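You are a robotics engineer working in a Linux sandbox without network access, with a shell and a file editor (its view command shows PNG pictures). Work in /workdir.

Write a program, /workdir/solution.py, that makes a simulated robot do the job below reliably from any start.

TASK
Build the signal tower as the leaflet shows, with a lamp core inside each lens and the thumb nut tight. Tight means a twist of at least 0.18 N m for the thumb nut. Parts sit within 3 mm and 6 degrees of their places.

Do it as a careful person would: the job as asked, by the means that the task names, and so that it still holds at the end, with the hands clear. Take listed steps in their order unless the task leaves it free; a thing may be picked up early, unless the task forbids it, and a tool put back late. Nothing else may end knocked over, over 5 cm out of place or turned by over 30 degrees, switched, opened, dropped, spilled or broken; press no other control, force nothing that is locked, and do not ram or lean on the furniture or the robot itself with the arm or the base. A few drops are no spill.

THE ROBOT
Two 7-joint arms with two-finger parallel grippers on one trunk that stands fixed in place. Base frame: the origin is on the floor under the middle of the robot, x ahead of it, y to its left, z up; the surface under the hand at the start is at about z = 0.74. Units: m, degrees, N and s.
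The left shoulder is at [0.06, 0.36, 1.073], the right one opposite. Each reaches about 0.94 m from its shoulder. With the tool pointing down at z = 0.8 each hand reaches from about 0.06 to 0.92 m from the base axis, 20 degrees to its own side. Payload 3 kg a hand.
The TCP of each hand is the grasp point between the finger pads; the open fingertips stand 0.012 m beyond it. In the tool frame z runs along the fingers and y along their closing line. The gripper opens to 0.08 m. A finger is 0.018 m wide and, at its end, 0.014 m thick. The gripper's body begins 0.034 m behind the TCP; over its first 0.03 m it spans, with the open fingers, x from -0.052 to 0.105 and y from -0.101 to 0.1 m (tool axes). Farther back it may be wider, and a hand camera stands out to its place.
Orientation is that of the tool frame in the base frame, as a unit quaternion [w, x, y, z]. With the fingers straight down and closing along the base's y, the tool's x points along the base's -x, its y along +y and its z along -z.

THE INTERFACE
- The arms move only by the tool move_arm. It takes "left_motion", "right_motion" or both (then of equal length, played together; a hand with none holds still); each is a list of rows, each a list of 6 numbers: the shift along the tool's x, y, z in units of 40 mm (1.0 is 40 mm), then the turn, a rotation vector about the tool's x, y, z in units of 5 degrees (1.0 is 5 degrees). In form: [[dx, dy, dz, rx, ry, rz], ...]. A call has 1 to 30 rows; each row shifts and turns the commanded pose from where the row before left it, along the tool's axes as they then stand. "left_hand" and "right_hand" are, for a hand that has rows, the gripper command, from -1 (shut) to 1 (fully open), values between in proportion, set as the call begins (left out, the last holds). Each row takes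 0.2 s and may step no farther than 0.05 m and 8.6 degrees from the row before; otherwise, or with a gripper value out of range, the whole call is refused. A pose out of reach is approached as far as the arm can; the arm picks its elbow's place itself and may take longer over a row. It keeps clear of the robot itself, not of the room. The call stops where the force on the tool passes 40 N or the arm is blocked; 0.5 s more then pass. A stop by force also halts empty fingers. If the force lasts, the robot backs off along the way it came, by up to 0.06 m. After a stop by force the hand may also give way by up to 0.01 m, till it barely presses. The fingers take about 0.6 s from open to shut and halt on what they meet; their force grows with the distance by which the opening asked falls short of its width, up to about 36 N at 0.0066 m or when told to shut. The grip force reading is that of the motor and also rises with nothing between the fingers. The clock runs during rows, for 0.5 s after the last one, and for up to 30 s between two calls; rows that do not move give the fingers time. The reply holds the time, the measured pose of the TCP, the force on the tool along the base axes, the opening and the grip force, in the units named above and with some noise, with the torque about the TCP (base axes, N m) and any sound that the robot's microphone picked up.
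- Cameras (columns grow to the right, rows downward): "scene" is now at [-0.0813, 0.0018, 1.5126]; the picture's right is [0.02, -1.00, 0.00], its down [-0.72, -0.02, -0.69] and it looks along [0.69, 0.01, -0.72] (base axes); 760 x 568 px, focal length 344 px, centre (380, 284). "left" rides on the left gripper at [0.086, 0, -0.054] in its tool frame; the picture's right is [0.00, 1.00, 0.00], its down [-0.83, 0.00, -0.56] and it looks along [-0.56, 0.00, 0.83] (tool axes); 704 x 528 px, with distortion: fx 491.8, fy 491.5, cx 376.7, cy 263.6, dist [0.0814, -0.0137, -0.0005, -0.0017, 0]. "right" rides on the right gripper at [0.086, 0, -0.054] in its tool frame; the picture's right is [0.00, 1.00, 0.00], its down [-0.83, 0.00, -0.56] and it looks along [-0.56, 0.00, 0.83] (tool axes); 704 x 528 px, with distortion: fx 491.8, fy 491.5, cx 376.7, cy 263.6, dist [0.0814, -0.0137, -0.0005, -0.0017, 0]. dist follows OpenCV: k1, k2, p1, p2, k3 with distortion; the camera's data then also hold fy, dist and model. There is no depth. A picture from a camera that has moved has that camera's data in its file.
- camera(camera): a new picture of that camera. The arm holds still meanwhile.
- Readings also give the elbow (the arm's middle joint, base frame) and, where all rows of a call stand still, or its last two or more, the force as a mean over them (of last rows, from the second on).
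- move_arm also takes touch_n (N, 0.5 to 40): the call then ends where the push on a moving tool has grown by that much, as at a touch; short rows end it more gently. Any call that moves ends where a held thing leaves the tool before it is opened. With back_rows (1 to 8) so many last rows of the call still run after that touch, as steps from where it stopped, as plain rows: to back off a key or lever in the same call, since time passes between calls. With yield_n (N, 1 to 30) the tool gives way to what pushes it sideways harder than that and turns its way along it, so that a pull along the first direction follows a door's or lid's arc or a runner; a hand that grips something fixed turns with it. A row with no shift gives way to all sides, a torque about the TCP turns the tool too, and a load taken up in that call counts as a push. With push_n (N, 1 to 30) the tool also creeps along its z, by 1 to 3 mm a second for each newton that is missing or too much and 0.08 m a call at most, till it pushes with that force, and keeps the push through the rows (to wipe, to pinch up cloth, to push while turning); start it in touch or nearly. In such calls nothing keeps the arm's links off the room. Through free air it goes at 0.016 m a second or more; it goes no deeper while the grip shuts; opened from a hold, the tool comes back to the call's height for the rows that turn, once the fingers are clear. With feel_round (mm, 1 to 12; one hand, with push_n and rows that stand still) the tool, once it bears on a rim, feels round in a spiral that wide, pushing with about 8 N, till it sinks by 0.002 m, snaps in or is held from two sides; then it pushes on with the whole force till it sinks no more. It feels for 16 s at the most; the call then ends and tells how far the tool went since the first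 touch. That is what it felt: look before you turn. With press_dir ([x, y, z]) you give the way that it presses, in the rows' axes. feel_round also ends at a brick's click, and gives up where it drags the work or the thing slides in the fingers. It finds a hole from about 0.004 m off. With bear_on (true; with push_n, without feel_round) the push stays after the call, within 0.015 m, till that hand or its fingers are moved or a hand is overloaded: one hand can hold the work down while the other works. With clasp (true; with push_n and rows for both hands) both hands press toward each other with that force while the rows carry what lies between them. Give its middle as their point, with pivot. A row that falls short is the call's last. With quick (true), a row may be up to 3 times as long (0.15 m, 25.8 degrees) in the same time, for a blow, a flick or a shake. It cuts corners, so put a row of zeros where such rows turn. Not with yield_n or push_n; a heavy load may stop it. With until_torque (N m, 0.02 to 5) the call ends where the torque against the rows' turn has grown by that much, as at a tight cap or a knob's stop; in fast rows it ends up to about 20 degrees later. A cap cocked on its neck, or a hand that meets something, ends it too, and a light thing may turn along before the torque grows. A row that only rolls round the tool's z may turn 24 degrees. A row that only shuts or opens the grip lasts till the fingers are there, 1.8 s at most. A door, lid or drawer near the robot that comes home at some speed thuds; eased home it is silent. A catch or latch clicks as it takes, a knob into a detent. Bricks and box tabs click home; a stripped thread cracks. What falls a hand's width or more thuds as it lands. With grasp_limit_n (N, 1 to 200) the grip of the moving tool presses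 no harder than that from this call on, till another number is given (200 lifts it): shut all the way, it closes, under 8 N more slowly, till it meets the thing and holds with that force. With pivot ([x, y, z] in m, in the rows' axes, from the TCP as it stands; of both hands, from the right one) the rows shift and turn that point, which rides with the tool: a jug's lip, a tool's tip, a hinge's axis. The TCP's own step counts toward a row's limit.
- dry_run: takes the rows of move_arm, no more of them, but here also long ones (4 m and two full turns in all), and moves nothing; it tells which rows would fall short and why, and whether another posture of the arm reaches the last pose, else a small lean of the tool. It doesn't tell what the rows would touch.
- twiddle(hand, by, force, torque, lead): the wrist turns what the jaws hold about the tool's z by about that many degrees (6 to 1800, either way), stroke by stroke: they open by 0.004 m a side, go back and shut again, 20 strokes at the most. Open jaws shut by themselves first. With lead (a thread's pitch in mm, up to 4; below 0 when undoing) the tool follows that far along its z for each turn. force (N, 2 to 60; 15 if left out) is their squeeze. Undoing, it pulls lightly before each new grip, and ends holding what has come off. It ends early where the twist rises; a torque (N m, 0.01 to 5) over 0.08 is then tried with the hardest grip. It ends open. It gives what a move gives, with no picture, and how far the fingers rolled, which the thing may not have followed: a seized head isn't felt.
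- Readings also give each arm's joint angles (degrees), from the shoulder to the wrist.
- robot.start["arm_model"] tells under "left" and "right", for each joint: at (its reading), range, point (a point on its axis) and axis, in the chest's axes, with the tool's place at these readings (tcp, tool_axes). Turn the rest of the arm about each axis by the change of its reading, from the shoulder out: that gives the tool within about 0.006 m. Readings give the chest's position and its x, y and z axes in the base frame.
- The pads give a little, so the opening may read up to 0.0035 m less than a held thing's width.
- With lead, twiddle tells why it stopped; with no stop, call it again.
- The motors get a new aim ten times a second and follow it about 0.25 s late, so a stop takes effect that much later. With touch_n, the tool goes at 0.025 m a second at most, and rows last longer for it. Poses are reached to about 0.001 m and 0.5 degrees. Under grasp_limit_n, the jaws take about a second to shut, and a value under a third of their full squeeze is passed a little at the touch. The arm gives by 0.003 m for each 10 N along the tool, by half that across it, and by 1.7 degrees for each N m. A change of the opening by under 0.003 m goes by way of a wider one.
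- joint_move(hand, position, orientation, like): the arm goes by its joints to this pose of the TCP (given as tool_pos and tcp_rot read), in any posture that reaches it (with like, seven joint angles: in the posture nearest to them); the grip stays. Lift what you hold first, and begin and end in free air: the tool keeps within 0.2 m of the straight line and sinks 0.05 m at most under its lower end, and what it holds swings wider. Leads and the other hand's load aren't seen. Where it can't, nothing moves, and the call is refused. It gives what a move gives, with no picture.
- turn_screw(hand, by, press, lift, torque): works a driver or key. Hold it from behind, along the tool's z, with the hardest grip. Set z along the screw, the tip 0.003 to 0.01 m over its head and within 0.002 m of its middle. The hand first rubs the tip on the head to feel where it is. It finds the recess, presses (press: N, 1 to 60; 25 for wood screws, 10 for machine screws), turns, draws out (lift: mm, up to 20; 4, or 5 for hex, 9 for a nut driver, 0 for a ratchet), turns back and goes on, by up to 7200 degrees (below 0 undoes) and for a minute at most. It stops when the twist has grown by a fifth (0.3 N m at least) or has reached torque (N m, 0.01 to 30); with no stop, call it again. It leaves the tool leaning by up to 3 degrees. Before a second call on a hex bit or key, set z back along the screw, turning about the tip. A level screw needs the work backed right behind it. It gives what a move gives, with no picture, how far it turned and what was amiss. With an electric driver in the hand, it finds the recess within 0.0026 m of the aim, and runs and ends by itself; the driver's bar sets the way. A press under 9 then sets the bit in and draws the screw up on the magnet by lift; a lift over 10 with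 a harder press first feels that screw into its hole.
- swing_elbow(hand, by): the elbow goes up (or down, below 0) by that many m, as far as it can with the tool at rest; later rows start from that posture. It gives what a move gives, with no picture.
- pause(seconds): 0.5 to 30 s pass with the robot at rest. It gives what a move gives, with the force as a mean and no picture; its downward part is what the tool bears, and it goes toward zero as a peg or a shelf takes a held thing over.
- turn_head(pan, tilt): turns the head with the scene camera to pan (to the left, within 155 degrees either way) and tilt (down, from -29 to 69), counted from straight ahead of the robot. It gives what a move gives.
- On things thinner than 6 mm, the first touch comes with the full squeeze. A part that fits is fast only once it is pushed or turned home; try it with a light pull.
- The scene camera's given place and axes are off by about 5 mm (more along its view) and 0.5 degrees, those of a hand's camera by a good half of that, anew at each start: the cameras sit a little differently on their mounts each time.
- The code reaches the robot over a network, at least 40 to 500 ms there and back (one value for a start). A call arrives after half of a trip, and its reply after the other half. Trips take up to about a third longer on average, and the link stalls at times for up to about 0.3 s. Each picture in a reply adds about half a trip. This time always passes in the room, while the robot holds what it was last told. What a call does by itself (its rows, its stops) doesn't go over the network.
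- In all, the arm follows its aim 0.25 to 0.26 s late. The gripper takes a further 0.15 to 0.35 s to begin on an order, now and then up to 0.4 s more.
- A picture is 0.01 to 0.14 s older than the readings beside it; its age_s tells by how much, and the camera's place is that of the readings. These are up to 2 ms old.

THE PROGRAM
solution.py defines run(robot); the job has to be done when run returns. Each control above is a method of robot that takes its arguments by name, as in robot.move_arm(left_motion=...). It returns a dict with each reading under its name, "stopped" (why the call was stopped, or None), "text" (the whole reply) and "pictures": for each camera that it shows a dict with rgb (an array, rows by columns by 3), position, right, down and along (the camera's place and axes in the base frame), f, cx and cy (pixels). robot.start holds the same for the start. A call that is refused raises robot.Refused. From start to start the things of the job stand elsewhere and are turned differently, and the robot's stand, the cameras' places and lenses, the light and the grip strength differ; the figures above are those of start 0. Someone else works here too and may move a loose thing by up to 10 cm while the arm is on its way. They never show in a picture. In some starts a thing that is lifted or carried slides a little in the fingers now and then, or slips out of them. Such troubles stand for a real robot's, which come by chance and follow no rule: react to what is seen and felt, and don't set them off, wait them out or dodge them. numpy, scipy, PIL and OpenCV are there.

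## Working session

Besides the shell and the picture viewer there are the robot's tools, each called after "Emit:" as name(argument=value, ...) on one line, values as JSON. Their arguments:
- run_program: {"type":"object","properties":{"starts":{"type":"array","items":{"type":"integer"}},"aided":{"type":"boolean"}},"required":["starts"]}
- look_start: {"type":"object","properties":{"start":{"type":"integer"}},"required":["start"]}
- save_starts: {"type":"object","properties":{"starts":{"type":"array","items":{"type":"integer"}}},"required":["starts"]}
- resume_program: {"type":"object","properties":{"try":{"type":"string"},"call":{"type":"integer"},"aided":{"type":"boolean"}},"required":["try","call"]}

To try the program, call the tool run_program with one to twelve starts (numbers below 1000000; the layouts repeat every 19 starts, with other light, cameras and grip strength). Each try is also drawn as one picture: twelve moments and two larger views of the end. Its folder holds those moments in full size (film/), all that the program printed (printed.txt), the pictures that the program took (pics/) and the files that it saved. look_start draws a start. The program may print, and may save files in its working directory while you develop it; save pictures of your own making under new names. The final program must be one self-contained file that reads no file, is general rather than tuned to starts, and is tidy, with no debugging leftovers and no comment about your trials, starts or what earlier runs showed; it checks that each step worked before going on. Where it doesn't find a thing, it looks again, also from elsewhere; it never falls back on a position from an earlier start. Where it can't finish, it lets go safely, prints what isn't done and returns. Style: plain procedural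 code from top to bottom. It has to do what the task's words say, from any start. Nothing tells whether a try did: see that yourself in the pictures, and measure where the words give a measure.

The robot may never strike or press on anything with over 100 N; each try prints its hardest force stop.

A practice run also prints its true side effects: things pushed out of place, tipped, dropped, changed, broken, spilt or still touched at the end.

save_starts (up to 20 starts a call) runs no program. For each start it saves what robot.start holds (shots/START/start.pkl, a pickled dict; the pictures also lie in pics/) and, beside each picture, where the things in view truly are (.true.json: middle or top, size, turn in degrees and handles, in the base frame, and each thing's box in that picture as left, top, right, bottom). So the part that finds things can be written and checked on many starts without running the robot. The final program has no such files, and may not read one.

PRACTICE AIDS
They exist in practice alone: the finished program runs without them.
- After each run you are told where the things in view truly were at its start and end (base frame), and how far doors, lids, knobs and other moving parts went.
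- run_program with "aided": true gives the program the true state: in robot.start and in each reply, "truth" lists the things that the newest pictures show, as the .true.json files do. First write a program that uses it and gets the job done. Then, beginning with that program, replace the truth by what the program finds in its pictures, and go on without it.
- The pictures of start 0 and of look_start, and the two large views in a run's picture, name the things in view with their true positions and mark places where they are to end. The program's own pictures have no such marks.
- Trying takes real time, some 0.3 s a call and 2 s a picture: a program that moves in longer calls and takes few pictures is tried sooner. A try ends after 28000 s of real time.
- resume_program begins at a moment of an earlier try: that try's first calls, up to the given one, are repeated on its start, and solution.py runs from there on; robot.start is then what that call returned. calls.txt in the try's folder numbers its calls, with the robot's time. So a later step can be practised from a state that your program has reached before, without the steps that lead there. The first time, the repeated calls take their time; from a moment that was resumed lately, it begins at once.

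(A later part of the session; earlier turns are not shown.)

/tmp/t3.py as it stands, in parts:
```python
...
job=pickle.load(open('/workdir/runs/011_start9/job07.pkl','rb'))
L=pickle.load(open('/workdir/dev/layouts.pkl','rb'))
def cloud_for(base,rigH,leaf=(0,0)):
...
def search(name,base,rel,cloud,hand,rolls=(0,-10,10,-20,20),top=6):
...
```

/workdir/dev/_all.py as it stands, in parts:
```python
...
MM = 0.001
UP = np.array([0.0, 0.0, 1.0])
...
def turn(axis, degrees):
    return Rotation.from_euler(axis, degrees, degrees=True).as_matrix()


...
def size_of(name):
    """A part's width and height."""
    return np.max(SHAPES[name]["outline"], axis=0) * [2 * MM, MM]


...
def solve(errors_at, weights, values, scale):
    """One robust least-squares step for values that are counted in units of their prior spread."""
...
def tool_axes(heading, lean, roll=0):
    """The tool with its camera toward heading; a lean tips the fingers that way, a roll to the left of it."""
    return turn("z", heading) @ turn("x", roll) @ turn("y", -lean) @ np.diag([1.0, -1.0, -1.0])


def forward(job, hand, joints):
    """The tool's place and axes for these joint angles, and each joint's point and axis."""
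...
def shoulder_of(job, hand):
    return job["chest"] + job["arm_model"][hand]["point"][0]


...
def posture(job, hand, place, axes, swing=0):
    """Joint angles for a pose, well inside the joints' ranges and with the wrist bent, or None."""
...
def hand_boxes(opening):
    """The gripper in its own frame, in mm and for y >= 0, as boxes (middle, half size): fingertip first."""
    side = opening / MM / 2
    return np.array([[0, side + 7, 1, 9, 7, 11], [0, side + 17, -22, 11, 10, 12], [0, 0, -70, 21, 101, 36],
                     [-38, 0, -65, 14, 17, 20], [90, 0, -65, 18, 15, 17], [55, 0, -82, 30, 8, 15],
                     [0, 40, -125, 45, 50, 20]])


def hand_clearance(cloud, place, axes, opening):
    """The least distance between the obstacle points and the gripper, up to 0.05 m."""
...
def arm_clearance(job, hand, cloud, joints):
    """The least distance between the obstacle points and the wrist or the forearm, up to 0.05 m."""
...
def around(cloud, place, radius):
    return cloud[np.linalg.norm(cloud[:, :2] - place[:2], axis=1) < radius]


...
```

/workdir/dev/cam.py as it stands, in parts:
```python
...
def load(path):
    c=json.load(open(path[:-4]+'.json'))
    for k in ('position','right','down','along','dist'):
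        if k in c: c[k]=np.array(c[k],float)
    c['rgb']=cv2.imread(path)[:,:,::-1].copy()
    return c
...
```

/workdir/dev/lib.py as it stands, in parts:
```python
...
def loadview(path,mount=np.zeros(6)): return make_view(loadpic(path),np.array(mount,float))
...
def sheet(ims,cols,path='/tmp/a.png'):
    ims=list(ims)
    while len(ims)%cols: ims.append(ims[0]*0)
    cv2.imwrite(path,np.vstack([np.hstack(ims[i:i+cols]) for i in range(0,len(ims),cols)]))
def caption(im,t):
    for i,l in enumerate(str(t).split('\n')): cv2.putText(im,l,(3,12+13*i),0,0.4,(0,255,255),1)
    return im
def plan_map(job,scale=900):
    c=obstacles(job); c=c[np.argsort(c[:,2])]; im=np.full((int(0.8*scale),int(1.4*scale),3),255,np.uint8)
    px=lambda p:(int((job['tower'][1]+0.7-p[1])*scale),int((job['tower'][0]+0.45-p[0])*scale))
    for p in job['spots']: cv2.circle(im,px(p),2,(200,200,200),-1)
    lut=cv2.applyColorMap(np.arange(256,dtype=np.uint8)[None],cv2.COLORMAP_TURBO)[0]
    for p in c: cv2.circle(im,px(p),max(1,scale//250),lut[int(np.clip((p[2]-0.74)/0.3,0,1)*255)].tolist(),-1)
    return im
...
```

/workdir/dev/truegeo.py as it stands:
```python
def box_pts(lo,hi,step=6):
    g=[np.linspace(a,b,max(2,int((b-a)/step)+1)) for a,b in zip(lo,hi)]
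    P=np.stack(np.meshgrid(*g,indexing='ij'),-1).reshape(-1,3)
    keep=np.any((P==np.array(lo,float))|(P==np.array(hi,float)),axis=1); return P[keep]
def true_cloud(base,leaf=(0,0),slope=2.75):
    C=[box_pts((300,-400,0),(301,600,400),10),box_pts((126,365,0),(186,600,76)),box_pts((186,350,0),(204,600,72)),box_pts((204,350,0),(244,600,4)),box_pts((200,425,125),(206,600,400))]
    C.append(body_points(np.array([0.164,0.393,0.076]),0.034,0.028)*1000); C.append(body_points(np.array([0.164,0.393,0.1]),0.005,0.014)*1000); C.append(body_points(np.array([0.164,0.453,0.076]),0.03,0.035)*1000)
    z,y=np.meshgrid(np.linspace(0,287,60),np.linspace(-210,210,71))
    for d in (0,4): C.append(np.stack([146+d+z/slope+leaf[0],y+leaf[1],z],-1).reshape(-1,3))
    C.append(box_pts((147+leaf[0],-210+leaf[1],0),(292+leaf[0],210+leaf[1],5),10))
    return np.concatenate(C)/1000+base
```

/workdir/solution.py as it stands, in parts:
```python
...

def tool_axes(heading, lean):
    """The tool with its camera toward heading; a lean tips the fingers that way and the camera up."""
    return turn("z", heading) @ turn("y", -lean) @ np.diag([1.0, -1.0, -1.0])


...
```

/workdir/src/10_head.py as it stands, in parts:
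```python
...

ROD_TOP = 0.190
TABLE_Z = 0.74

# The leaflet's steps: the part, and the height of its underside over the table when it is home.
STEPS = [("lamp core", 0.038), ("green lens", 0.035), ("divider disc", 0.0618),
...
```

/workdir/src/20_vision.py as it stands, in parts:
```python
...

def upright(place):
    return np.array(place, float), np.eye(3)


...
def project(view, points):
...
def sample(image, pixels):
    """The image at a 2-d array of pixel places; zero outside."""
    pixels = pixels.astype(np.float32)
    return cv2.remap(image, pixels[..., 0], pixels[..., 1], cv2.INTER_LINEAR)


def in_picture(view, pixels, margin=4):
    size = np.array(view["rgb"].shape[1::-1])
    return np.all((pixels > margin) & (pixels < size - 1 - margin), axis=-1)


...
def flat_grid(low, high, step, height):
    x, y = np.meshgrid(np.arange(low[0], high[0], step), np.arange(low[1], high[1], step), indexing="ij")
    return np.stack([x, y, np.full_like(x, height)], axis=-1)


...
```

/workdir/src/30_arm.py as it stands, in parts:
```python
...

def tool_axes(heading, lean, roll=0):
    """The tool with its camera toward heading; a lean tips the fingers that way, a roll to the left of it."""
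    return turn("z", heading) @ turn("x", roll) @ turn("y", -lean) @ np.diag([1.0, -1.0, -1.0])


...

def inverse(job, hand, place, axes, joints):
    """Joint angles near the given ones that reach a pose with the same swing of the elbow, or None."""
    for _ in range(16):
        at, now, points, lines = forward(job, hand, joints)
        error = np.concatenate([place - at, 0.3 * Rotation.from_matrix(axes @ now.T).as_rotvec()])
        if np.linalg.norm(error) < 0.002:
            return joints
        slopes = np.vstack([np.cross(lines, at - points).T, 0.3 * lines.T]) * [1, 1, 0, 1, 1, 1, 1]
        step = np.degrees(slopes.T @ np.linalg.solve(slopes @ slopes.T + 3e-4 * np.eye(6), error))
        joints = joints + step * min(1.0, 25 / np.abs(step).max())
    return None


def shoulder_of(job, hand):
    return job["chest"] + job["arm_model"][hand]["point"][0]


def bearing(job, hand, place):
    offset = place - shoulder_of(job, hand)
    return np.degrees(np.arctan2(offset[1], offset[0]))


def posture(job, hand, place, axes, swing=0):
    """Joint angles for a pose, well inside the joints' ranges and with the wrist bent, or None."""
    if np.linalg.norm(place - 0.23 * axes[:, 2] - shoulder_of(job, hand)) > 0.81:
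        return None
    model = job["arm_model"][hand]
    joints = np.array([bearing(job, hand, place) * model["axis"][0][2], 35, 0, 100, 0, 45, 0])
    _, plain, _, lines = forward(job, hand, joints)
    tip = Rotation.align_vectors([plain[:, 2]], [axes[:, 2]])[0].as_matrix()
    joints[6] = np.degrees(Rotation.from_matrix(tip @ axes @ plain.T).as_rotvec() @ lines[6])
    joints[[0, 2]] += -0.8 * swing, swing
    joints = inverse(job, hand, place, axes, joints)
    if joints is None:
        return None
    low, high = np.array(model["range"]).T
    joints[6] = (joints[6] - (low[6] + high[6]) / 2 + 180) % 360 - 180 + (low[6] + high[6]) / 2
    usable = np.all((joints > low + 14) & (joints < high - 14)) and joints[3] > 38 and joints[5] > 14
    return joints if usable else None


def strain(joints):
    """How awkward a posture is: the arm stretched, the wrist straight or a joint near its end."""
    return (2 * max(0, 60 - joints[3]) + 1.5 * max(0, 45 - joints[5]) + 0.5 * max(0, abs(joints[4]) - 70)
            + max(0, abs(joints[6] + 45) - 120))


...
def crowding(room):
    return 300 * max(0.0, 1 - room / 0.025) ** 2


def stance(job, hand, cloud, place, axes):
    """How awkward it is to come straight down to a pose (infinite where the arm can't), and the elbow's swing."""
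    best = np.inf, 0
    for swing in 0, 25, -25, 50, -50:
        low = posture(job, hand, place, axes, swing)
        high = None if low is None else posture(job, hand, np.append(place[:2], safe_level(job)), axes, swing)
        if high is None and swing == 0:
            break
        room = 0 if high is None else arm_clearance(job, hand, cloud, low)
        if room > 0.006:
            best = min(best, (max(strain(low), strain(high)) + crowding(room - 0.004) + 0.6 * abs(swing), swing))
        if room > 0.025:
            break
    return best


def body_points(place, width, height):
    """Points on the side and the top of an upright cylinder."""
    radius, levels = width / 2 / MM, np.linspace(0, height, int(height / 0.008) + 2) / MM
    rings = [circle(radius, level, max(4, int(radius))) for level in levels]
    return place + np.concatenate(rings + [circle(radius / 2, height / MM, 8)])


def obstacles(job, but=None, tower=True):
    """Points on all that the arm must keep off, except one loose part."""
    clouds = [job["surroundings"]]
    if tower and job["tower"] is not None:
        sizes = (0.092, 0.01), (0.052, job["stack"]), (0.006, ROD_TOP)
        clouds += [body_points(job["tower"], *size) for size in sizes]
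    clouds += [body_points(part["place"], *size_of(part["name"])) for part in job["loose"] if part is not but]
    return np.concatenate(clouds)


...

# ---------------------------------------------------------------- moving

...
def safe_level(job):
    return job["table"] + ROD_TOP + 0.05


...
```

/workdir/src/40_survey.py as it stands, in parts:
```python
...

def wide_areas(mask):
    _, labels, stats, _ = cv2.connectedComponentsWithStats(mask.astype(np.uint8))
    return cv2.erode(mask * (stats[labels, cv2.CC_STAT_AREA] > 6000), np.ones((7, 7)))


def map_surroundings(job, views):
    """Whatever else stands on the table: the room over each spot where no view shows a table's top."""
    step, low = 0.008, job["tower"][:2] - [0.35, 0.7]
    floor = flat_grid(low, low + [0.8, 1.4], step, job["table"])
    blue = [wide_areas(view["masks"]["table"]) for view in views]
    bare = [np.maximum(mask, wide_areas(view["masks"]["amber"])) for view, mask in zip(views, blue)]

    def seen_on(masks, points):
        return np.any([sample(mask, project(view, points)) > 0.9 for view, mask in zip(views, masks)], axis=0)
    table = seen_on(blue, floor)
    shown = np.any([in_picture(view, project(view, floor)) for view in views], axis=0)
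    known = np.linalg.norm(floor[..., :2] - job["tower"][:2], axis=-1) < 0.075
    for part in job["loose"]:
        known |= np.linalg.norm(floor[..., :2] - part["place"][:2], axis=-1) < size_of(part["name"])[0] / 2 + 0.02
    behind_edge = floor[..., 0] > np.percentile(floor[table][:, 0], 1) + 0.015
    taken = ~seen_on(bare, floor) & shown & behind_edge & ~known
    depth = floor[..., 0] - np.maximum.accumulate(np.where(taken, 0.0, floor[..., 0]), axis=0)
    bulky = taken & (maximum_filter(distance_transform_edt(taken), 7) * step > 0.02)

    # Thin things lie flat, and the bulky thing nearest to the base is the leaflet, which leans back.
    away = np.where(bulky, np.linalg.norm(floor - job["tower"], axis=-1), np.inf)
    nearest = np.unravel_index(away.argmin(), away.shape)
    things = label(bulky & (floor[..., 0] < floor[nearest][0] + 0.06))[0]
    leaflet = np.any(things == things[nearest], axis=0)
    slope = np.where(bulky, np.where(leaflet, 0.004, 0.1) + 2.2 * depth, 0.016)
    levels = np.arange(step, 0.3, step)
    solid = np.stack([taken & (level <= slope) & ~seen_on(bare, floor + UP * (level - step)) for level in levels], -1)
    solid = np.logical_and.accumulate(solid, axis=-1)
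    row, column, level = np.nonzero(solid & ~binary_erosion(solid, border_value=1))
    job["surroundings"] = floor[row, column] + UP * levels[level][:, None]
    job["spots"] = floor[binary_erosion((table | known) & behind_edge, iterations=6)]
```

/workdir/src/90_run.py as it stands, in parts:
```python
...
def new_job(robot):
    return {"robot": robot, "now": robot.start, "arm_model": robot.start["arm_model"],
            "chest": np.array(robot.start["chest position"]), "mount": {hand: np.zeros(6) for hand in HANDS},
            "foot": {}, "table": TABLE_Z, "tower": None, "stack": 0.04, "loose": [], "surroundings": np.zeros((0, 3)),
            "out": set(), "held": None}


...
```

```bash
cd /workdir; cat > /tmp/t4.py <<'E'
exec(open('/tmp/t3.py').read().split("if __name__")[0])
from scipy.optimize import minimize
def evalp(name,place,near,cloud,v,hand='left',full=False):
    h,l,r,behind,side=v
    behind=np.clip(behind,-8,8); w=size_of(name)[0]
    smax=(0.078-w)/2/MM-3; side=np.clip(side,-smax,smax); op=min(0.08,w+0.012+2*abs(side)*MM)
    axes,boxes=tool_axes(h,l,r),hand_boxes(op)
    depths=boxes[:,3:]@np.abs(axes[2])-boxes[:,:3]@(axes[2]*[1,0,1])+boxes[:,1]*abs(axes[2,1])
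    height=max(min(size_of(name)[1],0.024),(depths[0]+2)*MM,(depths[1:].max()+4)*MM)
    # highest fingertip's lowest point must stay under the gripping band
    hi=height/MM-(boxes[0,3:]@np.abs(axes[2])-boxes[0,:3]@(axes[2]*[1,0,1])-boxes[0,1]*abs(axes[2,1]))
    band=9 if 'cover' in name else size_of(name)[1]/MM
    p=place+height*UP+turn('z',h)@[-behind*MM,side*MM,0]
    room=hand_clearance(near,p,axes,op)
    reach=0.80-np.linalg.norm(p-0.23*axes[:,2]-shoulder_of(job,hand))
    pen=max(0,hi-(band-4))*MM*2
    if not full: return min(room,reach+0.01)-pen
    best=(-1,0)
    for sw in (0,25,-25,50,-50):
        q=posture(job,hand,p,axes,sw)
        if q is not None: best=max(best,(round(arm_clearance(job,hand,cloud,q),3),-abs(sw),sw))
    return 'room %.1f h=%.0f l=%.0f r=%.0f behind=%.1f side=%.1f hi=%.1f arm %s'%(room/MM,h,l,r,behind,side,hi,best)
rng=np.random.default_rng(0)
for lay,name,rel in (6,'lamp core',(198,260)),(5,'top cover',(226,260)):
    base=np.append(L[lay][0],0.74); base[0]-=0.002; job['tower']=base; job['table']=0.74
    for rigH in None,90,115:
        cloud=cloud_for(base,rigH); place=base+np.append(rel,0)/1000
        near=around(cloud,place,0.2); near=near[near[:,2]<place[2]+0.2]
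        S=[np.array([rng.uniform(0,360),rng.uniform(-35,60),rng.normal(0,10 if 'core' in name else 2),rng.uniform(-8,8),rng.uniform(-25,25)]) for _ in range(2500)]
        f=[evalp(name,place,near,cloud,v) for v in S]; out=[]
        for i in np.argsort(f)[::-1][:8]:
            v=S[i]; fv=f[i]
            for it in range(250):
                u=v+rng.normal(0,1,5)*[4,4,2,2,3]*rng.choice([1,0.3]); fu=evalp(name,place,near,cloud,u)
                if fu>fv: v,fv=u,fu
            out.append((fv,evalp(name,place,near,cloud,v,full=True)))
        print(lay,rigH)
        for o in sorted(out,reverse=True)[:5]: print('  ',o[1])
E
python3 /tmp/t4.py
```

```text
6 None
   room 19.0 h=255 l=19 r=10 behind=-7.8 side=-25.0 hi=18.7 arm (np.float64(0.041), 0, 0)
   room 18.2 h=254 l=17 r=10 behind=-5.9 side=-25.0 hi=17.5 arm (np.float64(0.042), 0, 0)
   room 13.9 h=249 l=14 r=13 behind=-0.8 side=-14.4 hi=18.8 arm (np.float64(0.045), 0, 0)
   room 12.4 h=315 l=20 r=-12 behind=2.3 side=13.0 hi=16.8 arm (np.float64(0.017), -50, -50)
   room 12.2 h=135 l=-18 r=0 behind=-8.0 side=4.1 hi=8.6 arm (np.float64(0.049), 0, 0)
6 90
   room 17.6 h=256 l=16 r=10 behind=-7.4 side=-25.0 hi=18.7 arm (np.float64(0.045), 0, 0)
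   room 16.1 h=255 l=13 r=10 behind=-1.2 side=-25.0 hi=18.4 arm (np.float64(0.048), 0, 0)
   room 15.0 h=253 l=16 r=11 behind=-5.4 side=-19.3 hi=18.6 arm (np.float64(0.043), 0, 0)
   room 10.5 h=250 l=13 r=19 behind=-5.6 side=-2.3 hi=19.0 arm (np.float64(0.043), 0, 0)
   room 6.5 h=122 l=-25 r=-6 behind=-4.6 side=25.0 hi=12.3 arm (np.float64(0.049), 0, 0)
6 115
   room 17.2 h=256 l=16 r=10 behind=-8.0 side=-25.0 hi=18.9 arm (np.float64(0.028), 0, 0)
   room 14.7 h=255 l=11 r=10 behind=1.0 side=-25.0 hi=17.6 arm (np.float64(0.031), -25, -25)
   room 14.3 h=254 l=9 r=10 behind=4.4 side=-25.0 hi=18.5 arm (np.float64(0.033), -25, -25)
   room 13.6 h=255 l=15 r=11 behind=-8.0 side=-19.2 hi=18.4 arm (np.float64(0.027), 0, 0)
   room 13.3 h=253 l=8 r=10 behind=5.5 side=-24.7 hi=17.9 arm (np.float64(0.033), -25, -25)
5 None
   room 4.5 h=313 l=33 r=-2 behind=7.1 side=-0.6 hi=4.3 arm (np.float64(0.016), 0, 0)
   room 4.3 h=313 l=33 r=-2 behind=6.4 side=0.0 hi=4.9 arm (np.float64(0.016), 0, 0)
   room 3.9 h=313 l=33 r=1 behind=6.4 side=7.3 hi=4.0 arm (np.float64(0.014), 0, 0)
   room 2.5 h=312 l=34 r=-0 behind=2.3 side=0.4 hi=2.2 arm (np.float64(0.015), 0, 0)
   room 0.9 h=312 l=37 r=-2 behind=-3.2 side=-4.3 hi=4.8 arm (np.float64(0.014), 0, 0)
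5 90
   room 0.5 h=128 l=-19 r=-1 behind=-5.3 side=10.4 hi=3.1 arm (np.float64(0.04), -25, 25)
   room 0.4 h=128 l=-20 r=-1 behind=-3.9 side=11.0 hi=4.2 arm (np.float64(0.04), 0, 0)
   room 0.4 h=126 l=-25 r=-1 behind=1.7 side=11.0 hi=2.9 arm (np.float64(0.031), 0, 0)
   room 0.4 h=126 l=-25 r=-1 behind=2.0 side=11.0 hi=3.2 arm (np.float64(0.031), 0, 0)
   room 0.3 h=126 l=-17 r=-1 behind=-3.6 side=11.0 hi=4.1 arm (np.float64(0.034), 0, 0)
5 115
   room -0.5 h=125 l=-10 r=-2 behind=-8.0 side=11.0 hi=5.0 arm (np.float64(0.023), 0, 0)
   room -0.9 h=126 l=-10 r=-1 behind=-8.0 side=11.0 hi=4.0 arm (np.float64(0.023), 0, 0)
   room -1.9 h=125 l=-12 r=-2 behind=-4.1 side=11.0 hi=4.6 arm (np.float64(0.024), 0, 0)
   room -2.8 h=310 l=13 r=2 behind=8.0 side=3.0 hi=4.8 arm (-1, 0)
   room -3.0 h=123 l=-14 r=-2 behind=2.0 side=10.6 hi=5.0 arm (np.float64(0.023), 0, 0)
```

```bash
cd /workdir; python3 - <<'E'
s=open('/tmp/t4.py').read()
s=s[:s.index('rng=np.random')]+'''
rng=np.random.default_rng(0)
for lay,name,rel,rigH,leaf in [(6,'lamp core',(198,260),115,0),(3,'lamp core',(171,277),115,0)]+[(5,'top cover',(226,260),r,l) for r in (None,115) for l in (-40,-100)]:
        base=np.append(L[lay][0],0.74); base[0]-=0.002; job['tower']=base; job['table']=0.74
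        cloud=cloud_for(base,rigH,(0,leaf)); place=base+np.append(rel,0)/1000
        near=around(cloud,place,0.2); near=near[near[:,2]<place[2]+0.2]
        S=[np.array([rng.uniform(0,360),rng.uniform(-35,60),0,rng.uniform(-8,8),rng.uniform(-25,25)]) for _ in range(2500)]
        f=[evalp(name,place,near,cloud,v) for v in S]; out=[]
        for i in np.argsort(f)[::-1][:8]:
            v=S[i]; fv=f[i]
            for it in range(200):
                u=v+rng.normal(0,1,5)*[4,4,0,2,3]*rng.choice([1,0.3]); fu=evalp(name,place,near,cloud,u)
                if fu>fv: v,fv=u,fu
            out.append((fv,evalp(name,place,near,cloud,v,full=True)))
        print(lay,rigH,leaf)
        for o in sorted(out,reverse=True)[:4]: print('  ',o[1])
print(L[5])
'''
open('/tmp/t5.py','w').write(s)
E
python3 /tmp/t5.py
```

```text
6 115 0
   room 9.6 h=251 l=16 r=0 behind=-6.3 side=-25.0 hi=8.7 arm (np.float64(0.024), 0, 0)
   room 6.9 h=250 l=10 r=0 behind=5.4 side=-25.0 hi=9.3 arm (np.float64(0.028), 0, 0)
   room 4.2 h=129 l=-7 r=0 behind=-1.2 side=0.5 hi=9.7 arm (np.float64(0.021), -50, -50)
   room 4.1 h=128 l=-3 r=0 behind=-8.0 side=4.4 hi=10.3 arm (np.float64(0.016), -25, -25)
3 115 0
   room 20.1 h=262 l=3 r=0 behind=1.6 side=-25.0 hi=10.3 arm (np.float64(0.045), 0, 0)
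   room 19.9 h=263 l=5 r=0 behind=-3.7 side=-25.0 hi=10.0 arm (np.float64(0.045), 0, 0)
   room 19.9 h=262 l=3 r=0 behind=1.4 side=-25.0 hi=10.3 arm (np.float64(0.045), 0, 0)
   room 19.9 h=263 l=4 r=0 behind=-2.4 side=-25.0 hi=10.0 arm (np.float64(0.045), 0, 0)
5 None -40
   room 16.9 h=319 l=25 r=0 behind=8.0 side=-11.0 hi=2.0 arm (np.float64(0.043), -50, -50)
   room 16.0 h=318 l=25 r=0 behind=7.4 side=-11.0 hi=2.0 arm (np.float64(0.043), -50, -50)
   room 15.5 h=319 l=26 r=0 behind=5.6 side=-11.0 hi=2.0 arm (np.float64(0.043), -50, -50)
   room 14.1 h=320 l=28 r=0 behind=4.3 side=-11.0 hi=2.0 arm (np.float64(0.041), -50, -50)
5 None -100
   room 22.9 h=153 l=-14 r=0 behind=-1.8 side=11.0 hi=2.0 arm (np.float64(0.05), 0, 0)
   room 22.9 h=151 l=-14 r=0 behind=-3.7 side=11.0 hi=2.0 arm (np.float64(0.05), 0, 0)
   room 22.8 h=153 l=-14 r=0 behind=-0.8 side=11.0 hi=2.0 arm (np.float64(0.05), 0, 0)
   room 22.8 h=150 l=-14 r=0 behind=-4.5 side=11.0 hi=2.0 arm (np.float64(0.05), 0, 0)
5 115 -40
   room 1.6 h=138 l=-4 r=0 behind=-8.0 side=11.0 hi=2.0 arm (np.float64(0.046), 0, 0)
   room 1.3 h=318 l=4 r=0 behind=7.7 side=-11.0 hi=2.0 arm (-1, 0)
   room 0.3 h=311 l=5 r=0 behind=8.0 side=-11.0 hi=2.0 arm (-1, 0)
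   room 0.2 h=139 l=-6 r=0 behind=-3.8 side=11.0 hi=2.0 arm (np.float64(0.046), 0, 0)
5 115 -100
   room 20.1 h=219 l=-25 r=0 behind=-8.0 side=-11.0 hi=2.0 arm (np.float64(0.05), 0, 0)
   room 19.7 h=218 l=-25 r=0 behind=-8.0 side=-8.8 hi=2.0 arm (np.float64(0.05), 0, 0)
   room 19.6 h=214 l=-24 r=0 behind=-6.9 side=-4.0 hi=2.0 arm (np.float64(0.05), 0, 0)
   room 19.4 h=30 l=52 r=0 behind=8.0 side=11.0 hi=2.9 arm (np.float64(0.05), 0, 0)
((0.65, 0.025), [('lamp core', [0.611, -0.039]), ('green lens', [0.69, -0.055]), ('divider disc', [0.524, -0.178]), ('lamp core', [0.729, 0.046]), ('orange lens', [0.521, 0.232]), ('divider disc', [0.522, 0.065]), ('lamp core', [0.709, 0.184]), ('red lens', [0.612, -0.262]), ('buzzer', [0.638, -0.146]), ('top cover', [0.874, 0.285]), ('thumb nut', [0.68, 0.117])])
```

```bash
cd /workdir; python3 - <<'E'
import glob,re,ast
for f in sorted(glob.glob('runs/0[01][0-9]_start*/printed.txt')):
    step=None; out=[]
    for l in open(f):
        if l.startswith('====='): step=l.strip()[11:]
        m=re.search(r'IN HAND( WIDE)? score=(\S+) shift=(\[.*?\]) tilt=(\S+)',l)
        if m:
            sh=ast.literal_eval(m.group(3))
            if max(map(abs,sh))>1.9 or abs(float(m.group(4)))>2.5 or float(m.group(2))<0.6: out.append((step,m.group(1) or '',m.group(2),sh,m.group(4)))
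        m=re.search(r'LAST LOOK moved=(\[.*?\]) scores=(\[.*\])',l)
        if m and (max(map(abs,ast.literal_eval(m.group(1))))>3 or max(ast.literal_eval(m.group(2)))<0.7): out.append((step,'look',m.group(1),m.group(2)))
    if out:
        print(f)
        for o in out: print('   ',o)
E
grep -n "STOCK" runs/011_start12/printed.txt | cut -c1-150 | head -22; grep -h "PLAN" runs/011_start*/printed.txt | awk '{for(i=1;i<=NF;i++) if($i ~ /^cost=/){split($i,a,"="); print int(a[2]/50)*50}}' | sort -n | uniq -c
```

```text
runs/007_start0/printed.txt
    ('6 lamp core', '', '0.503', [-1.934, 0.283, 1.218], '-0.123')
    ('6 lamp core', ' WIDE', '0.692', [0.541, 0.023, -0.676], '4.66')
runs/009_start2/printed.txt
    ('2 divider disc', 'look', '[-4.547, 2.161, -0.039]', '[0.0, 0.03]')
runs/009_start3/printed.txt
    ('0 lamp core', 'look', '[-1.493, -0.191, 0.001]', '[0.03]')
runs/009_start5/printed.txt
    ('3 lamp core', '', '0.575', [-0.779, -0.126, 0.567], '0.274')
    ('7 red lens', ' WIDE', '0.794', [-0.257, 0.045, -2.384], '-5.712')
runs/011_start11/printed.txt
    ('6 lamp core', 'look', '[-0.363, -0.27, 0.205]', '[0.16]')
runs/011_start14/printed.txt
    ('4 orange lens', ' WIDE', '0.818', [3.307, -0.007, 4.715], '13.72')
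runs/011_start7/printed.txt
    ('7 red lens', '', '0.987', [-1.984, 0.281, 0.926], '0.382')
runs/011_start9/printed.txt
    ('1 green lens', '', '0.786', [-0.137, -0.107, -1.355], '-3.403')
    ('4 orange lens', '', '0.951', [-4.646, 0.235, 2.449], '0.145')
23:  64.1 STOCK name=top cover place=[0.674, 0.114, 0.739] seen={'top cover': [1.0, 1.0, 0.99], 'divider disc': [0.81, 0.77, 0.76, 0.75]}
24:  64.1 STOCK name=divider disc place=[0.535, -0.134, 0.74] seen={'divider disc': [1.0, 1.0], 'top cover': [0.95, 0.6]}
25:  64.1 STOCK name=divider disc place=[0.741, -0.145, 0.739] seen={'divider disc': [0.99, 0.96], 'top cover': [0.97, 0.95]}
26:  64.1 STOCK name=lamp core place=[0.602, -0.006, 0.74] seen={'lamp core': [0.95, 0.91, 0.86]}
27:  64.1 STOCK name=buzzer place=[0.634, -0.27, 0.738] seen={'buzzer': [0.95, 0.87]}
28:  64.1 STOCK name=lamp core place=[0.744, -0.071, 0.74] seen={'lamp core': [0.94, 0.93, 0.9]}
29:  64.1 STOCK name=thumb nut place=[0.707, -0.222, 0.738] seen={'thumb nut': [0.94, 0.88]}
30:  64.1 STOCK name=orange lens place=[0.536, 0.022, 0.738] seen={'orange lens': [0.93, 0.92, 0.92]}
31:  64.1 STOCK name=lamp core place=[0.746, 0.191, 0.739] seen={'lamp core': [0.93, 0.91, 0.76]}
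32:  64.1 STOCK name=red lens place=[0.545, -0.342, 0.736] seen={'red lens': [0.9, 0.86]}
33:  64.1 STOCK name=green lens place=[0.711, -0.351, 0.737] seen={'green lens': [0.86, 0.67]}
184: 305.0 STOCK name=divider disc place=[0.743, -0.144, 0.739] seen={'divider disc': [1.0, 1.0, 0.95, 0.88], 'top cover': [0.97, 0.94, 0.9, 0.82]}
185: 305.0 STOCK name=red lens place=[0.544, -0.341, 0.738] seen={'red lens': [1.0, 0.92]}
186: 305.0 STOCK name=top cover place=[0.673, 0.114, 0.739] seen={'top cover': [0.99, 0.92], 'divider disc': [0.78, 0.78]}
187: 305.0 STOCK name=lamp core place=[0.744, -0.071, 0.739] seen={'lamp core': [0.96, 0.95, 0.86]}
188: 305.0 STOCK name=buzzer place=[0.634, -0.269, 0.738] seen={'buzzer': [0.93, 0.83]}
189: 305.0 STOCK name=thumb nut place=[0.707, -0.221, 0.739] seen={'thumb nut': [0.92, 0.9]}
     51 0
     43 50
      5 100
      6 150
      1 200
      2 250
      1 300
      1 350
      4 400
      2 450
```

```bash
cd /workdir; cat > /tmp/t6.py <<'E'
exec(open('/workdir/dev/lib.py').read())
import re,ast
def inv_free(job,hand,place,axes,joints,W):
    for _ in range(16):
        at, now, points, lines = forward(job, hand, joints)
        error = np.concatenate([place - at, 0.3 * Rotation.from_matrix(axes @ now.T).as_rotvec()])
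        if np.linalg.norm(error) < 0.002: return joints
        slopes = np.vstack([np.cross(lines, at - points).T, 0.3 * lines.T])*W
        step = np.degrees(slopes.T @ np.linalg.solve(slopes @ slopes.T + 3e-4 * np.eye(6), error))*W
        joints = joints + step * min(1.0, 8 / np.abs(step).max())
    return joints
rows=[]
for f in sorted(glob.glob('runs/011_start*')):
    job=pickle.load(open(f+'/job00.pkl','rb')); prev=None
    for l in open(f+'/printed.txt'):
        m=re.search(r'(move|join) (\w) n=(\d+) p=(\[.*?\]).*q=(\[.*?\])',l)
        if not m: continue
        h={'l':'left','r':'right'}[m.group(2)]; p=np.array(ast.literal_eval(m.group(4)))/1000; q=np.array(ast.literal_eval(m.group(5)),float)
        if prev and prev[0]==h and np.linalg.norm(p[:2]-prev[1][:2])<0.01 and prev[1][2]-p[2]>0.1 and abs(prev[2][2])>15:
            P,A,pts,_=forward(job,h,q)
            a=inv_free(job,h,P,A,prev[2],np.array([1,1,0,1,1,1,1.])); b=inv_free(job,h,P,A,prev[2],np.ones(7))
            rows.append([prev[2][2],q[2],b[2],np.linalg.norm(forward(job,h,a)[2][4]-pts[4])*1000,np.linalg.norm(forward(job,h,b)[2][4]-pts[4])*1000])
        prev=(h,p,q)
R=np.array(rows); print(len(R)); print(np.round(R[::3],0)); print(R[:,3:].mean(0),R[:,3:].max(0))
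E
python3 /tmp/t6.py
```

```text
54
[[-18. -16. -15.   2.   2.]
 [ 47.  39.  40.   5.   0.]
 [ 44.  38.  38.   6.   0.]
 [ 22.  19.  19.   2.   1.]
 [ 30.  23.  23.   6.   1.]
 [-47. -40. -40.   4.   0.]
 [ 23.  19.  19.   3.   1.]
 [ 25.  20.  21.   4.   1.]
 [ 18.  15.  15.   2.   1.]
 [ 23.  18.  18.   4.   1.]
 [ 22.  18.  18.   4.   1.]
 [ 18.  14.  14.   4.   1.]
 [-16. -15. -14.   0.   1.]
 [ 47.  38.  39.   2.   1.]
 [ 66.  54.  53.   6.   0.]
 [ 49.  42.  43.   5.   0.]
 [ 86.  57.  57.  18.   0.]
 [-47. -39. -40.   5.   1.]]
[4.1897 0.6956] [19.2484  1.7881]
```

```bash
cd /workdir; python3 - <<'E'
s=open('src/30_arm.py').read()
s=s.replace('''def tool_axes(heading, lean, roll=0):
    """The tool with its camera toward heading; a lean tips the fingers that way, a roll to the left of it."""
    return turn("z", heading) @ turn("x", roll) @ turn("y", -lean) @ np.diag([1.0, -1.0, -1.0])
''','''def tool_axes(heading, lean):
    """The tool with its camera toward heading; a lean tips the fingers that way and the camera up."""
    return turn("z", heading) @ turn("y", -lean) @ np.diag([1.0, -1.0, -1.0])
''')
a=s.index('def inverse('); b=s.index('def shoulder_of')
s=s[:a]+'''def inverse(job, hand, place, axes, joints, keep_swing=False):
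    """The joint angles with which the arm gets to a pose from the given ones, or None."""
    moving, stride = ([1, 1, 0, 1, 1, 1, 1], 25) if keep_swing else (1, 10)
    for _ in range(16):
        at, now, points, lines = forward(job, hand, joints)
        error = np.concatenate([place - at, 0.3 * Rotation.from_matrix(axes @ now.T).as_rotvec()])
        if np.linalg.norm(error) < 0.002:
            return joints
        slopes = np.vstack([np.cross(lines, at - points).T, 0.3 * lines.T]) * moving
        step = np.degrees(slopes.T @ np.linalg.solve(slopes @ slopes.T + 3e-4 * np.eye(6), error))
        joints = joints + step * min(1.0, stride / np.abs(step).max())
    return None


'''+s[b:]
a=s.index('def posture('); b=s.index('def strain')
s=s[:a]+'''def in_reach(job, hand, place, axes):
    return np.linalg.norm(place - 0.23 * axes[:, 2] - shoulder_of(job, hand)) < 0.81


def usable(job, hand, joints):
    """Whether joint angles lie well inside their ranges, with the elbow and the wrist bent."""
    low, high = np.array(job["arm_model"][hand]["range"]).T
    return joints is not None and np.all((joints > low + 14) & (joints < high - 14)) and joints[3] > 38 < joints[5] + 24


def posture(job, hand, place, axes, swing=0):
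    """Usable joint angles for a pose, with the elbow swung out by this much, or None."""
    if not in_reach(job, hand, place, axes):
        return None
    model = job["arm_model"][hand]
    joints = np.array([bearing(job, hand, place) * model["axis"][0][2], 35, 0, 100, 0, 45, 0])
    _, plain, _, lines = forward(job, hand, joints)
    tip = Rotation.align_vectors([plain[:, 2]], [axes[:, 2]])[0].as_matrix()
    joints[6] = np.degrees(Rotation.from_matrix(tip @ axes @ plain.T).as_rotvec() @ lines[6])
    joints[[0, 2]] += -0.8 * swing, swing
    joints = inverse(job, hand, place, axes, joints, keep_swing=True)
    if joints is not None:
        joints[6] = wrapped(joints[6] - np.mean(model["range"][6])) + np.mean(model["range"][6])
    return joints if usable(job, hand, joints) else None


'''+s[b:]
s=s.replace('''joints[3] > 38 < joints[5] + 24
''','''min(joints[3] - 38, joints[5] - 14) > 0
''').replace('''    return joints is not None and np.all((joints > low + 14) & (joints < high - 14)) and min(joints[3] - 38, joints[5] - 14) > 0
''','''    low[[3, 5]] = 24, 0
    return joints is not None and np.all((joints > low + 14) & (joints < high - 14))
''').replace('''np.array(job["arm_model"][hand]["range"]).T
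    low[[3''','''np.array(job["arm_model"][hand]["range"], float).T
    low[[3''')
a=s.index('def stance('); b=s.index('def body_points')
s=s[:a]+'''def stance(job, hand, cloud, place, axes):
    """How awkward it is to come straight down to a pose (infinite where the arm can't), and the elbow's swing."""
    best = np.inf, 0
    for swing in 0, 30, -30, 60, -60:
        high = posture(job, hand, np.append(place[:2], safe_level(job)), axes, swing)
        low = None if high is None else inverse(job, hand, place, axes, high)
        if low is None and swing == 0:
            break
        room = arm_clearance(job, hand, cloud, low) if usable(job, hand, low) else 0
        if room > 0.009:
            best = min(best, (max(strain(low), strain(high)) + crowding(room - 0.005) + 0.5 * abs(swing), swing))
        if room > 0.025:
            break
    return best


'''+s[b:]
a=s.index('def obstacles('); b=s.index('# ---------------------------------------------------------------- moving')
s=s[:a]+'''def leaflet_points(place, axes):
    """Points on the leaflet's face and on the sides of the wedge under it."""
    depth, width, height = LEAFLET
    along, side, level = np.meshgrid(np.arange(0, depth, 0.003), np.linspace(-0.5, 0.5, 61) * width,
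                                     np.arange(0.003, height, 0.003 * LEAFLET_SLOPE), indexing="ij")
    solid = (level < LEAFLET_SLOPE * along + 0.004) & ((along < height / LEAFLET_SLOPE + 0.006) | (level < 0.01))
    return place + np.stack([along, side, level], axis=-1)[solid & ~binary_erosion(solid)] @ axes.T


def obstacles(job, but=None, tower=True):
    """Points on all that the arm must keep off, except one loose part."""
    clouds = [job["surroundings"]] + [leaflet_points(*pose) for pose in job["leaflet"]]
    if tower and job["tower"] is not None:
        sizes = (0.092, 0.01), (0.052, job["stack"]), (0.006, ROD_TOP)
        clouds += [body_points(job["tower"], *size) for size in sizes]
    clouds += [body_points(part["place"], *size_of(part["name"])) for part in job["loose"] if part is not but]
    return np.concatenate(clouds)


def around(cloud, place, radius):
    return cloud[np.linalg.norm(cloud - place, axis=1) < radius]


'''+s[b:]
open('src/30_arm.py','w').write(s)

s=open('src/20_vision.py').read()
s=s.replace('''def upright(place):''','''def wrapped(degrees):
    return (degrees + 180) % 360 - 180


def upright(place):''')
open('src/20_vision.py','w').write(s)

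s=open('src/10_head.py').read()
s=s.replace('''ROD_TOP = 0.190
''','''ROD_TOP = 0.190
LEAFLET = (0.145, 0.42, 0.287)  # depth of its foot, width, height
LEAFLET_SLOPE = 2.75
''')
open('src/10_head.py','w').write(s)

s=open('src/40_survey.py').read()
a=s.index('def wide_areas')
s=s[:a]+'''def wide_areas(mask):
    _, labels, stats, _ = cv2.connectedComponentsWithStats(mask.astype(np.uint8))
    return cv2.erode(mask * (stats[labels, cv2.CC_STAT_AREA] > 6000), np.ones((5, 5)))


def seen_on(views, masks, points):
    """Which of the points any view shows on its mask."""
    return np.any([sample(mask, project(view, points)) > 0.9 for view, mask in zip(views, masks)], axis=0)


def find_leaflet(floor, table, white):
    """The leaflet's pose (middle of its lower edge, axes), from the white gap that it leaves in the table's top."""
    steps, found = np.arange(-60, 61) * CELL, []
    for angle in range(-15, 16):
        depth, side = np.tensordot(turn("z", -angle)[:2, :2], np.meshgrid(steps, steps, indexing="ij"), 1)
        beyond = np.abs(side) - LEAFLET[1] / 2 - 0.002
        front = np.clip(-depth / CELL, -1, 1) * (np.abs(depth) < 0.016) * (beyond < 0)
        ends = np.clip(beyond / CELL, -1, 1) * (np.abs(beyond) < 0.016) * (depth > 0) * (depth < 0.1)
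        face = (depth > 0) * (depth < 0.1) * (beyond < 0)
        merit = (cv2.filter2D(table, -1, front / np.abs(front).sum() + ends / np.abs(ends).sum())
                 * np.minimum(1, 2 * cv2.filter2D(white, -1, face / face.sum())))
        found.append((merit.max(), floor[np.unravel_index(merit.argmax(), merit.shape)], turn("z", angle)))
    merit, place, axes = max(found, key=lambda item: item[0])
    trace(None, "leaflet", {"merit": merit, "place": place, "sin": axes[1, 0]})  #D
    return [(place, axes)] * int(merit > 0.6)


def under_leaflet(job, points, margin):
    found = np.zeros(points.shape[:-1], bool)
    for place, axes in job["leaflet"]:
        local = np.abs((points - place) @ axes - [LEAFLET[0] / 2, 0, 0])
        found |= np.all(local[..., :2] < np.array(LEAFLET[:2]) / 2 + margin, axis=-1)
    return found


def map_surroundings(job, views):
    """Whatever else stands on the table: the room over each spot where no view shows a table's top."""
    low = job["tower"][:2] - [0.35, 0.7]
    floor = flat_grid(low, low + [0.72, 1.4], CELL, job["table"])
    blue = [wide_areas(view["masks"]["table"]) for view in views]
    bare = [np.maximum(mask, wide_areas(view["masks"]["amber"])) for view, mask in zip(views, blue)]
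    table, white = seen_on(views, blue, floor), seen_on(views, [view["masks"]["white"] for view in views], floor)
    job["leaflet"] = find_leaflet(floor, table.astype(float), white.astype(float))
    job["loose"] = [part for part in job["loose"] if not under_leaflet(job, part["place"], 0.0)]

    front, back = np.percentile(floor[table][:, 0], [1, 99.9])
    known = np.linalg.norm(floor[..., :2] - job["tower"][:2], axis=-1) < 0.075
    for part in job["loose"]:
        known |= np.linalg.norm(floor[..., :2] - part["place"][:2], axis=-1) < size_of(part["name"])[0] / 2 + 0.02
    shown = np.any([in_picture(view, project(view, floor)) for view in views], axis=0)
    taken = ~seen_on(views, bare, floor) & shown & (floor[..., 0] > front + 0.015) & ~known
    wall = floor[..., 0] > back + CELL
    taken &= wall | ~under_leaflet(job, floor, 0.02)

    # Thin things lie flat. Bulky things are taken to be as high as the views allow, the more so the deeper they are.
    bulky = taken & (maximum_filter(distance_transform_edt(taken), 13) * CELL > 0.02)
    depth = floor[..., 0] - np.maximum.accumulate(np.where(taken, 0.0, floor[..., 0]), axis=0)
    limit = np.where(bulky, np.maximum(LEAFLET_SLOPE * depth, np.where(wall, 1.0, 0.115)), 0.016)
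    levels = np.arange(0.008, 0.3, 0.008)
    solid = np.zeros(taken.shape + levels.shape, bool)
    for index, level in enumerate(levels):
        taken = solid[..., index] = taken & (level <= limit) & ~seen_on(views, bare, floor + UP * (level - 0.008))
    row, column, level = np.nonzero(solid & ~binary_erosion(solid, border_value=1))
    job["surroundings"] = (floor[row, column] + UP * levels[level][:, None])[(row + column + level) % 2 == 0]
    job["spots"] = floor[binary_erosion((table | known) & (floor[..., 0] > front), iterations=14)]
'''
open('src/40_survey.py','w').write(s)
s=open('src/10_head.py').read()
s=s.replace('''TABLE_Z = 0.74
''','''TABLE_Z = 0.74
CELL = 0.004  # of the table's map
''')
open('src/10_head.py','w').write(s)
s=open('src/90_run.py').read()
s=s.replace('''"out": set(), "held": None}''','''"leaflet": [], "failed": [], "out": set(), "held": None}''')
open('src/90_run.py','w').write(s)
E
cat > /tmp/t7.py <<'E'
exec(open('/workdir/dev/lib.py').read())
def trace(j,w,d):
    if w=='leaflet': print('   leaflet',round(d['merit'],2),(d['place']-job['tower'])*1000,np.degrees(d['sin']).round(1),end=' ')
runs=sys.argv[1:]
ims=[]
for r in runs:
    job=pickle.load(open(f'runs/{r}/job00.pkl','rb')); job['failed']=[]
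    files=sorted(f for f in glob.glob(f'runs/{r}/pics/*.png') if '/000_' not in f)[:4]
    views=[loadview(f,job['mount']['left' if 'left' in f else 'right']) for f in files]
    t=time.time(); n=len(job['loose']); print(r,end=''); map_surroundings(job,views); print(n,len(job['loose']),len(job['surroundings']),len(obstacles(job)),'%.1fs'%(time.time()-t))
    pickle.dump(job,open(f'/tmp/job_{r.split("start")[1]}.pkl','wb'))
    ims.append(caption(plan_map(job,500),r))
sheet(ims[:6],2)
E
python3 /tmp/t7.py 009_start5 009_start3 011_start6 011_start18 011_start12 011_start7 009_start1 009_start2 011_start4 011_start8 011_start9 011_start10 011_start11 011_start13 011_start14 011_start15 007_start0
```

```text
009_start5   leaflet 0.9 [150.   0.   0.] -1.0 11 11 10082 19878 2.2s
009_start3   leaflet 0.95 [150.   0.   0.] -1.0 11 11 11683 21479 2.7s
011_start6   leaflet 0.92 [150.   0.   0.] 1.0 11 11 11292 21088 2.0s
011_start18   leaflet 0.9 [ 126. -108.    0.] 1.0 11 11 11180 20976 2.2s
011_start12   leaflet 0.75 [146.   0.   0.] 1.0 11 11 8926 18722 1.7s
011_start7   leaflet 0.91 [130.  64.   0.] -3.0 11 11 10920 20716 1.8s
009_start1   leaflet 0.9 [154.  20.   0.] 1.0 11 11 12263 22059 1.8s
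009_start2   leaflet 0.83 [146.  -4.   0.] -1.0 11 11 9034 18830 1.9s
011_start4   leaflet 0.88 [138.   8.   0.] 1.0 11 11 11995 21791 1.8s
011_start8   leaflet 0.94 [138. -36.   0.] -1.0 11 11 11207 21003 1.7s
011_start9   leaflet 0.91 [146.   4.   0.] -1.0 11 11 11740 21536 1.7s
011_start10   leaflet 0.87 [154.   0.   0.] 1.0 11 11 9372 19168 1.8s
011_start11   leaflet 0.91 [138. -32.   0.] 3.0 11 11 11400 21196 1.7s
011_start13   leaflet 0.96 [150. -16.   0.] -1.0 11 11 11201 20997 1.7s
011_start14   leaflet 0.9 [150.   0.   0.] 1.0 11 11 11623 21419 1.7s
011_start15   leaflet 0.95 [150.   0.   0.] 1.0 11 11 10782 20578 1.7s
007_start0   leaflet 0.95 [150.   0.   0.] -1.0 11 11 10973 20769 1.6s
```

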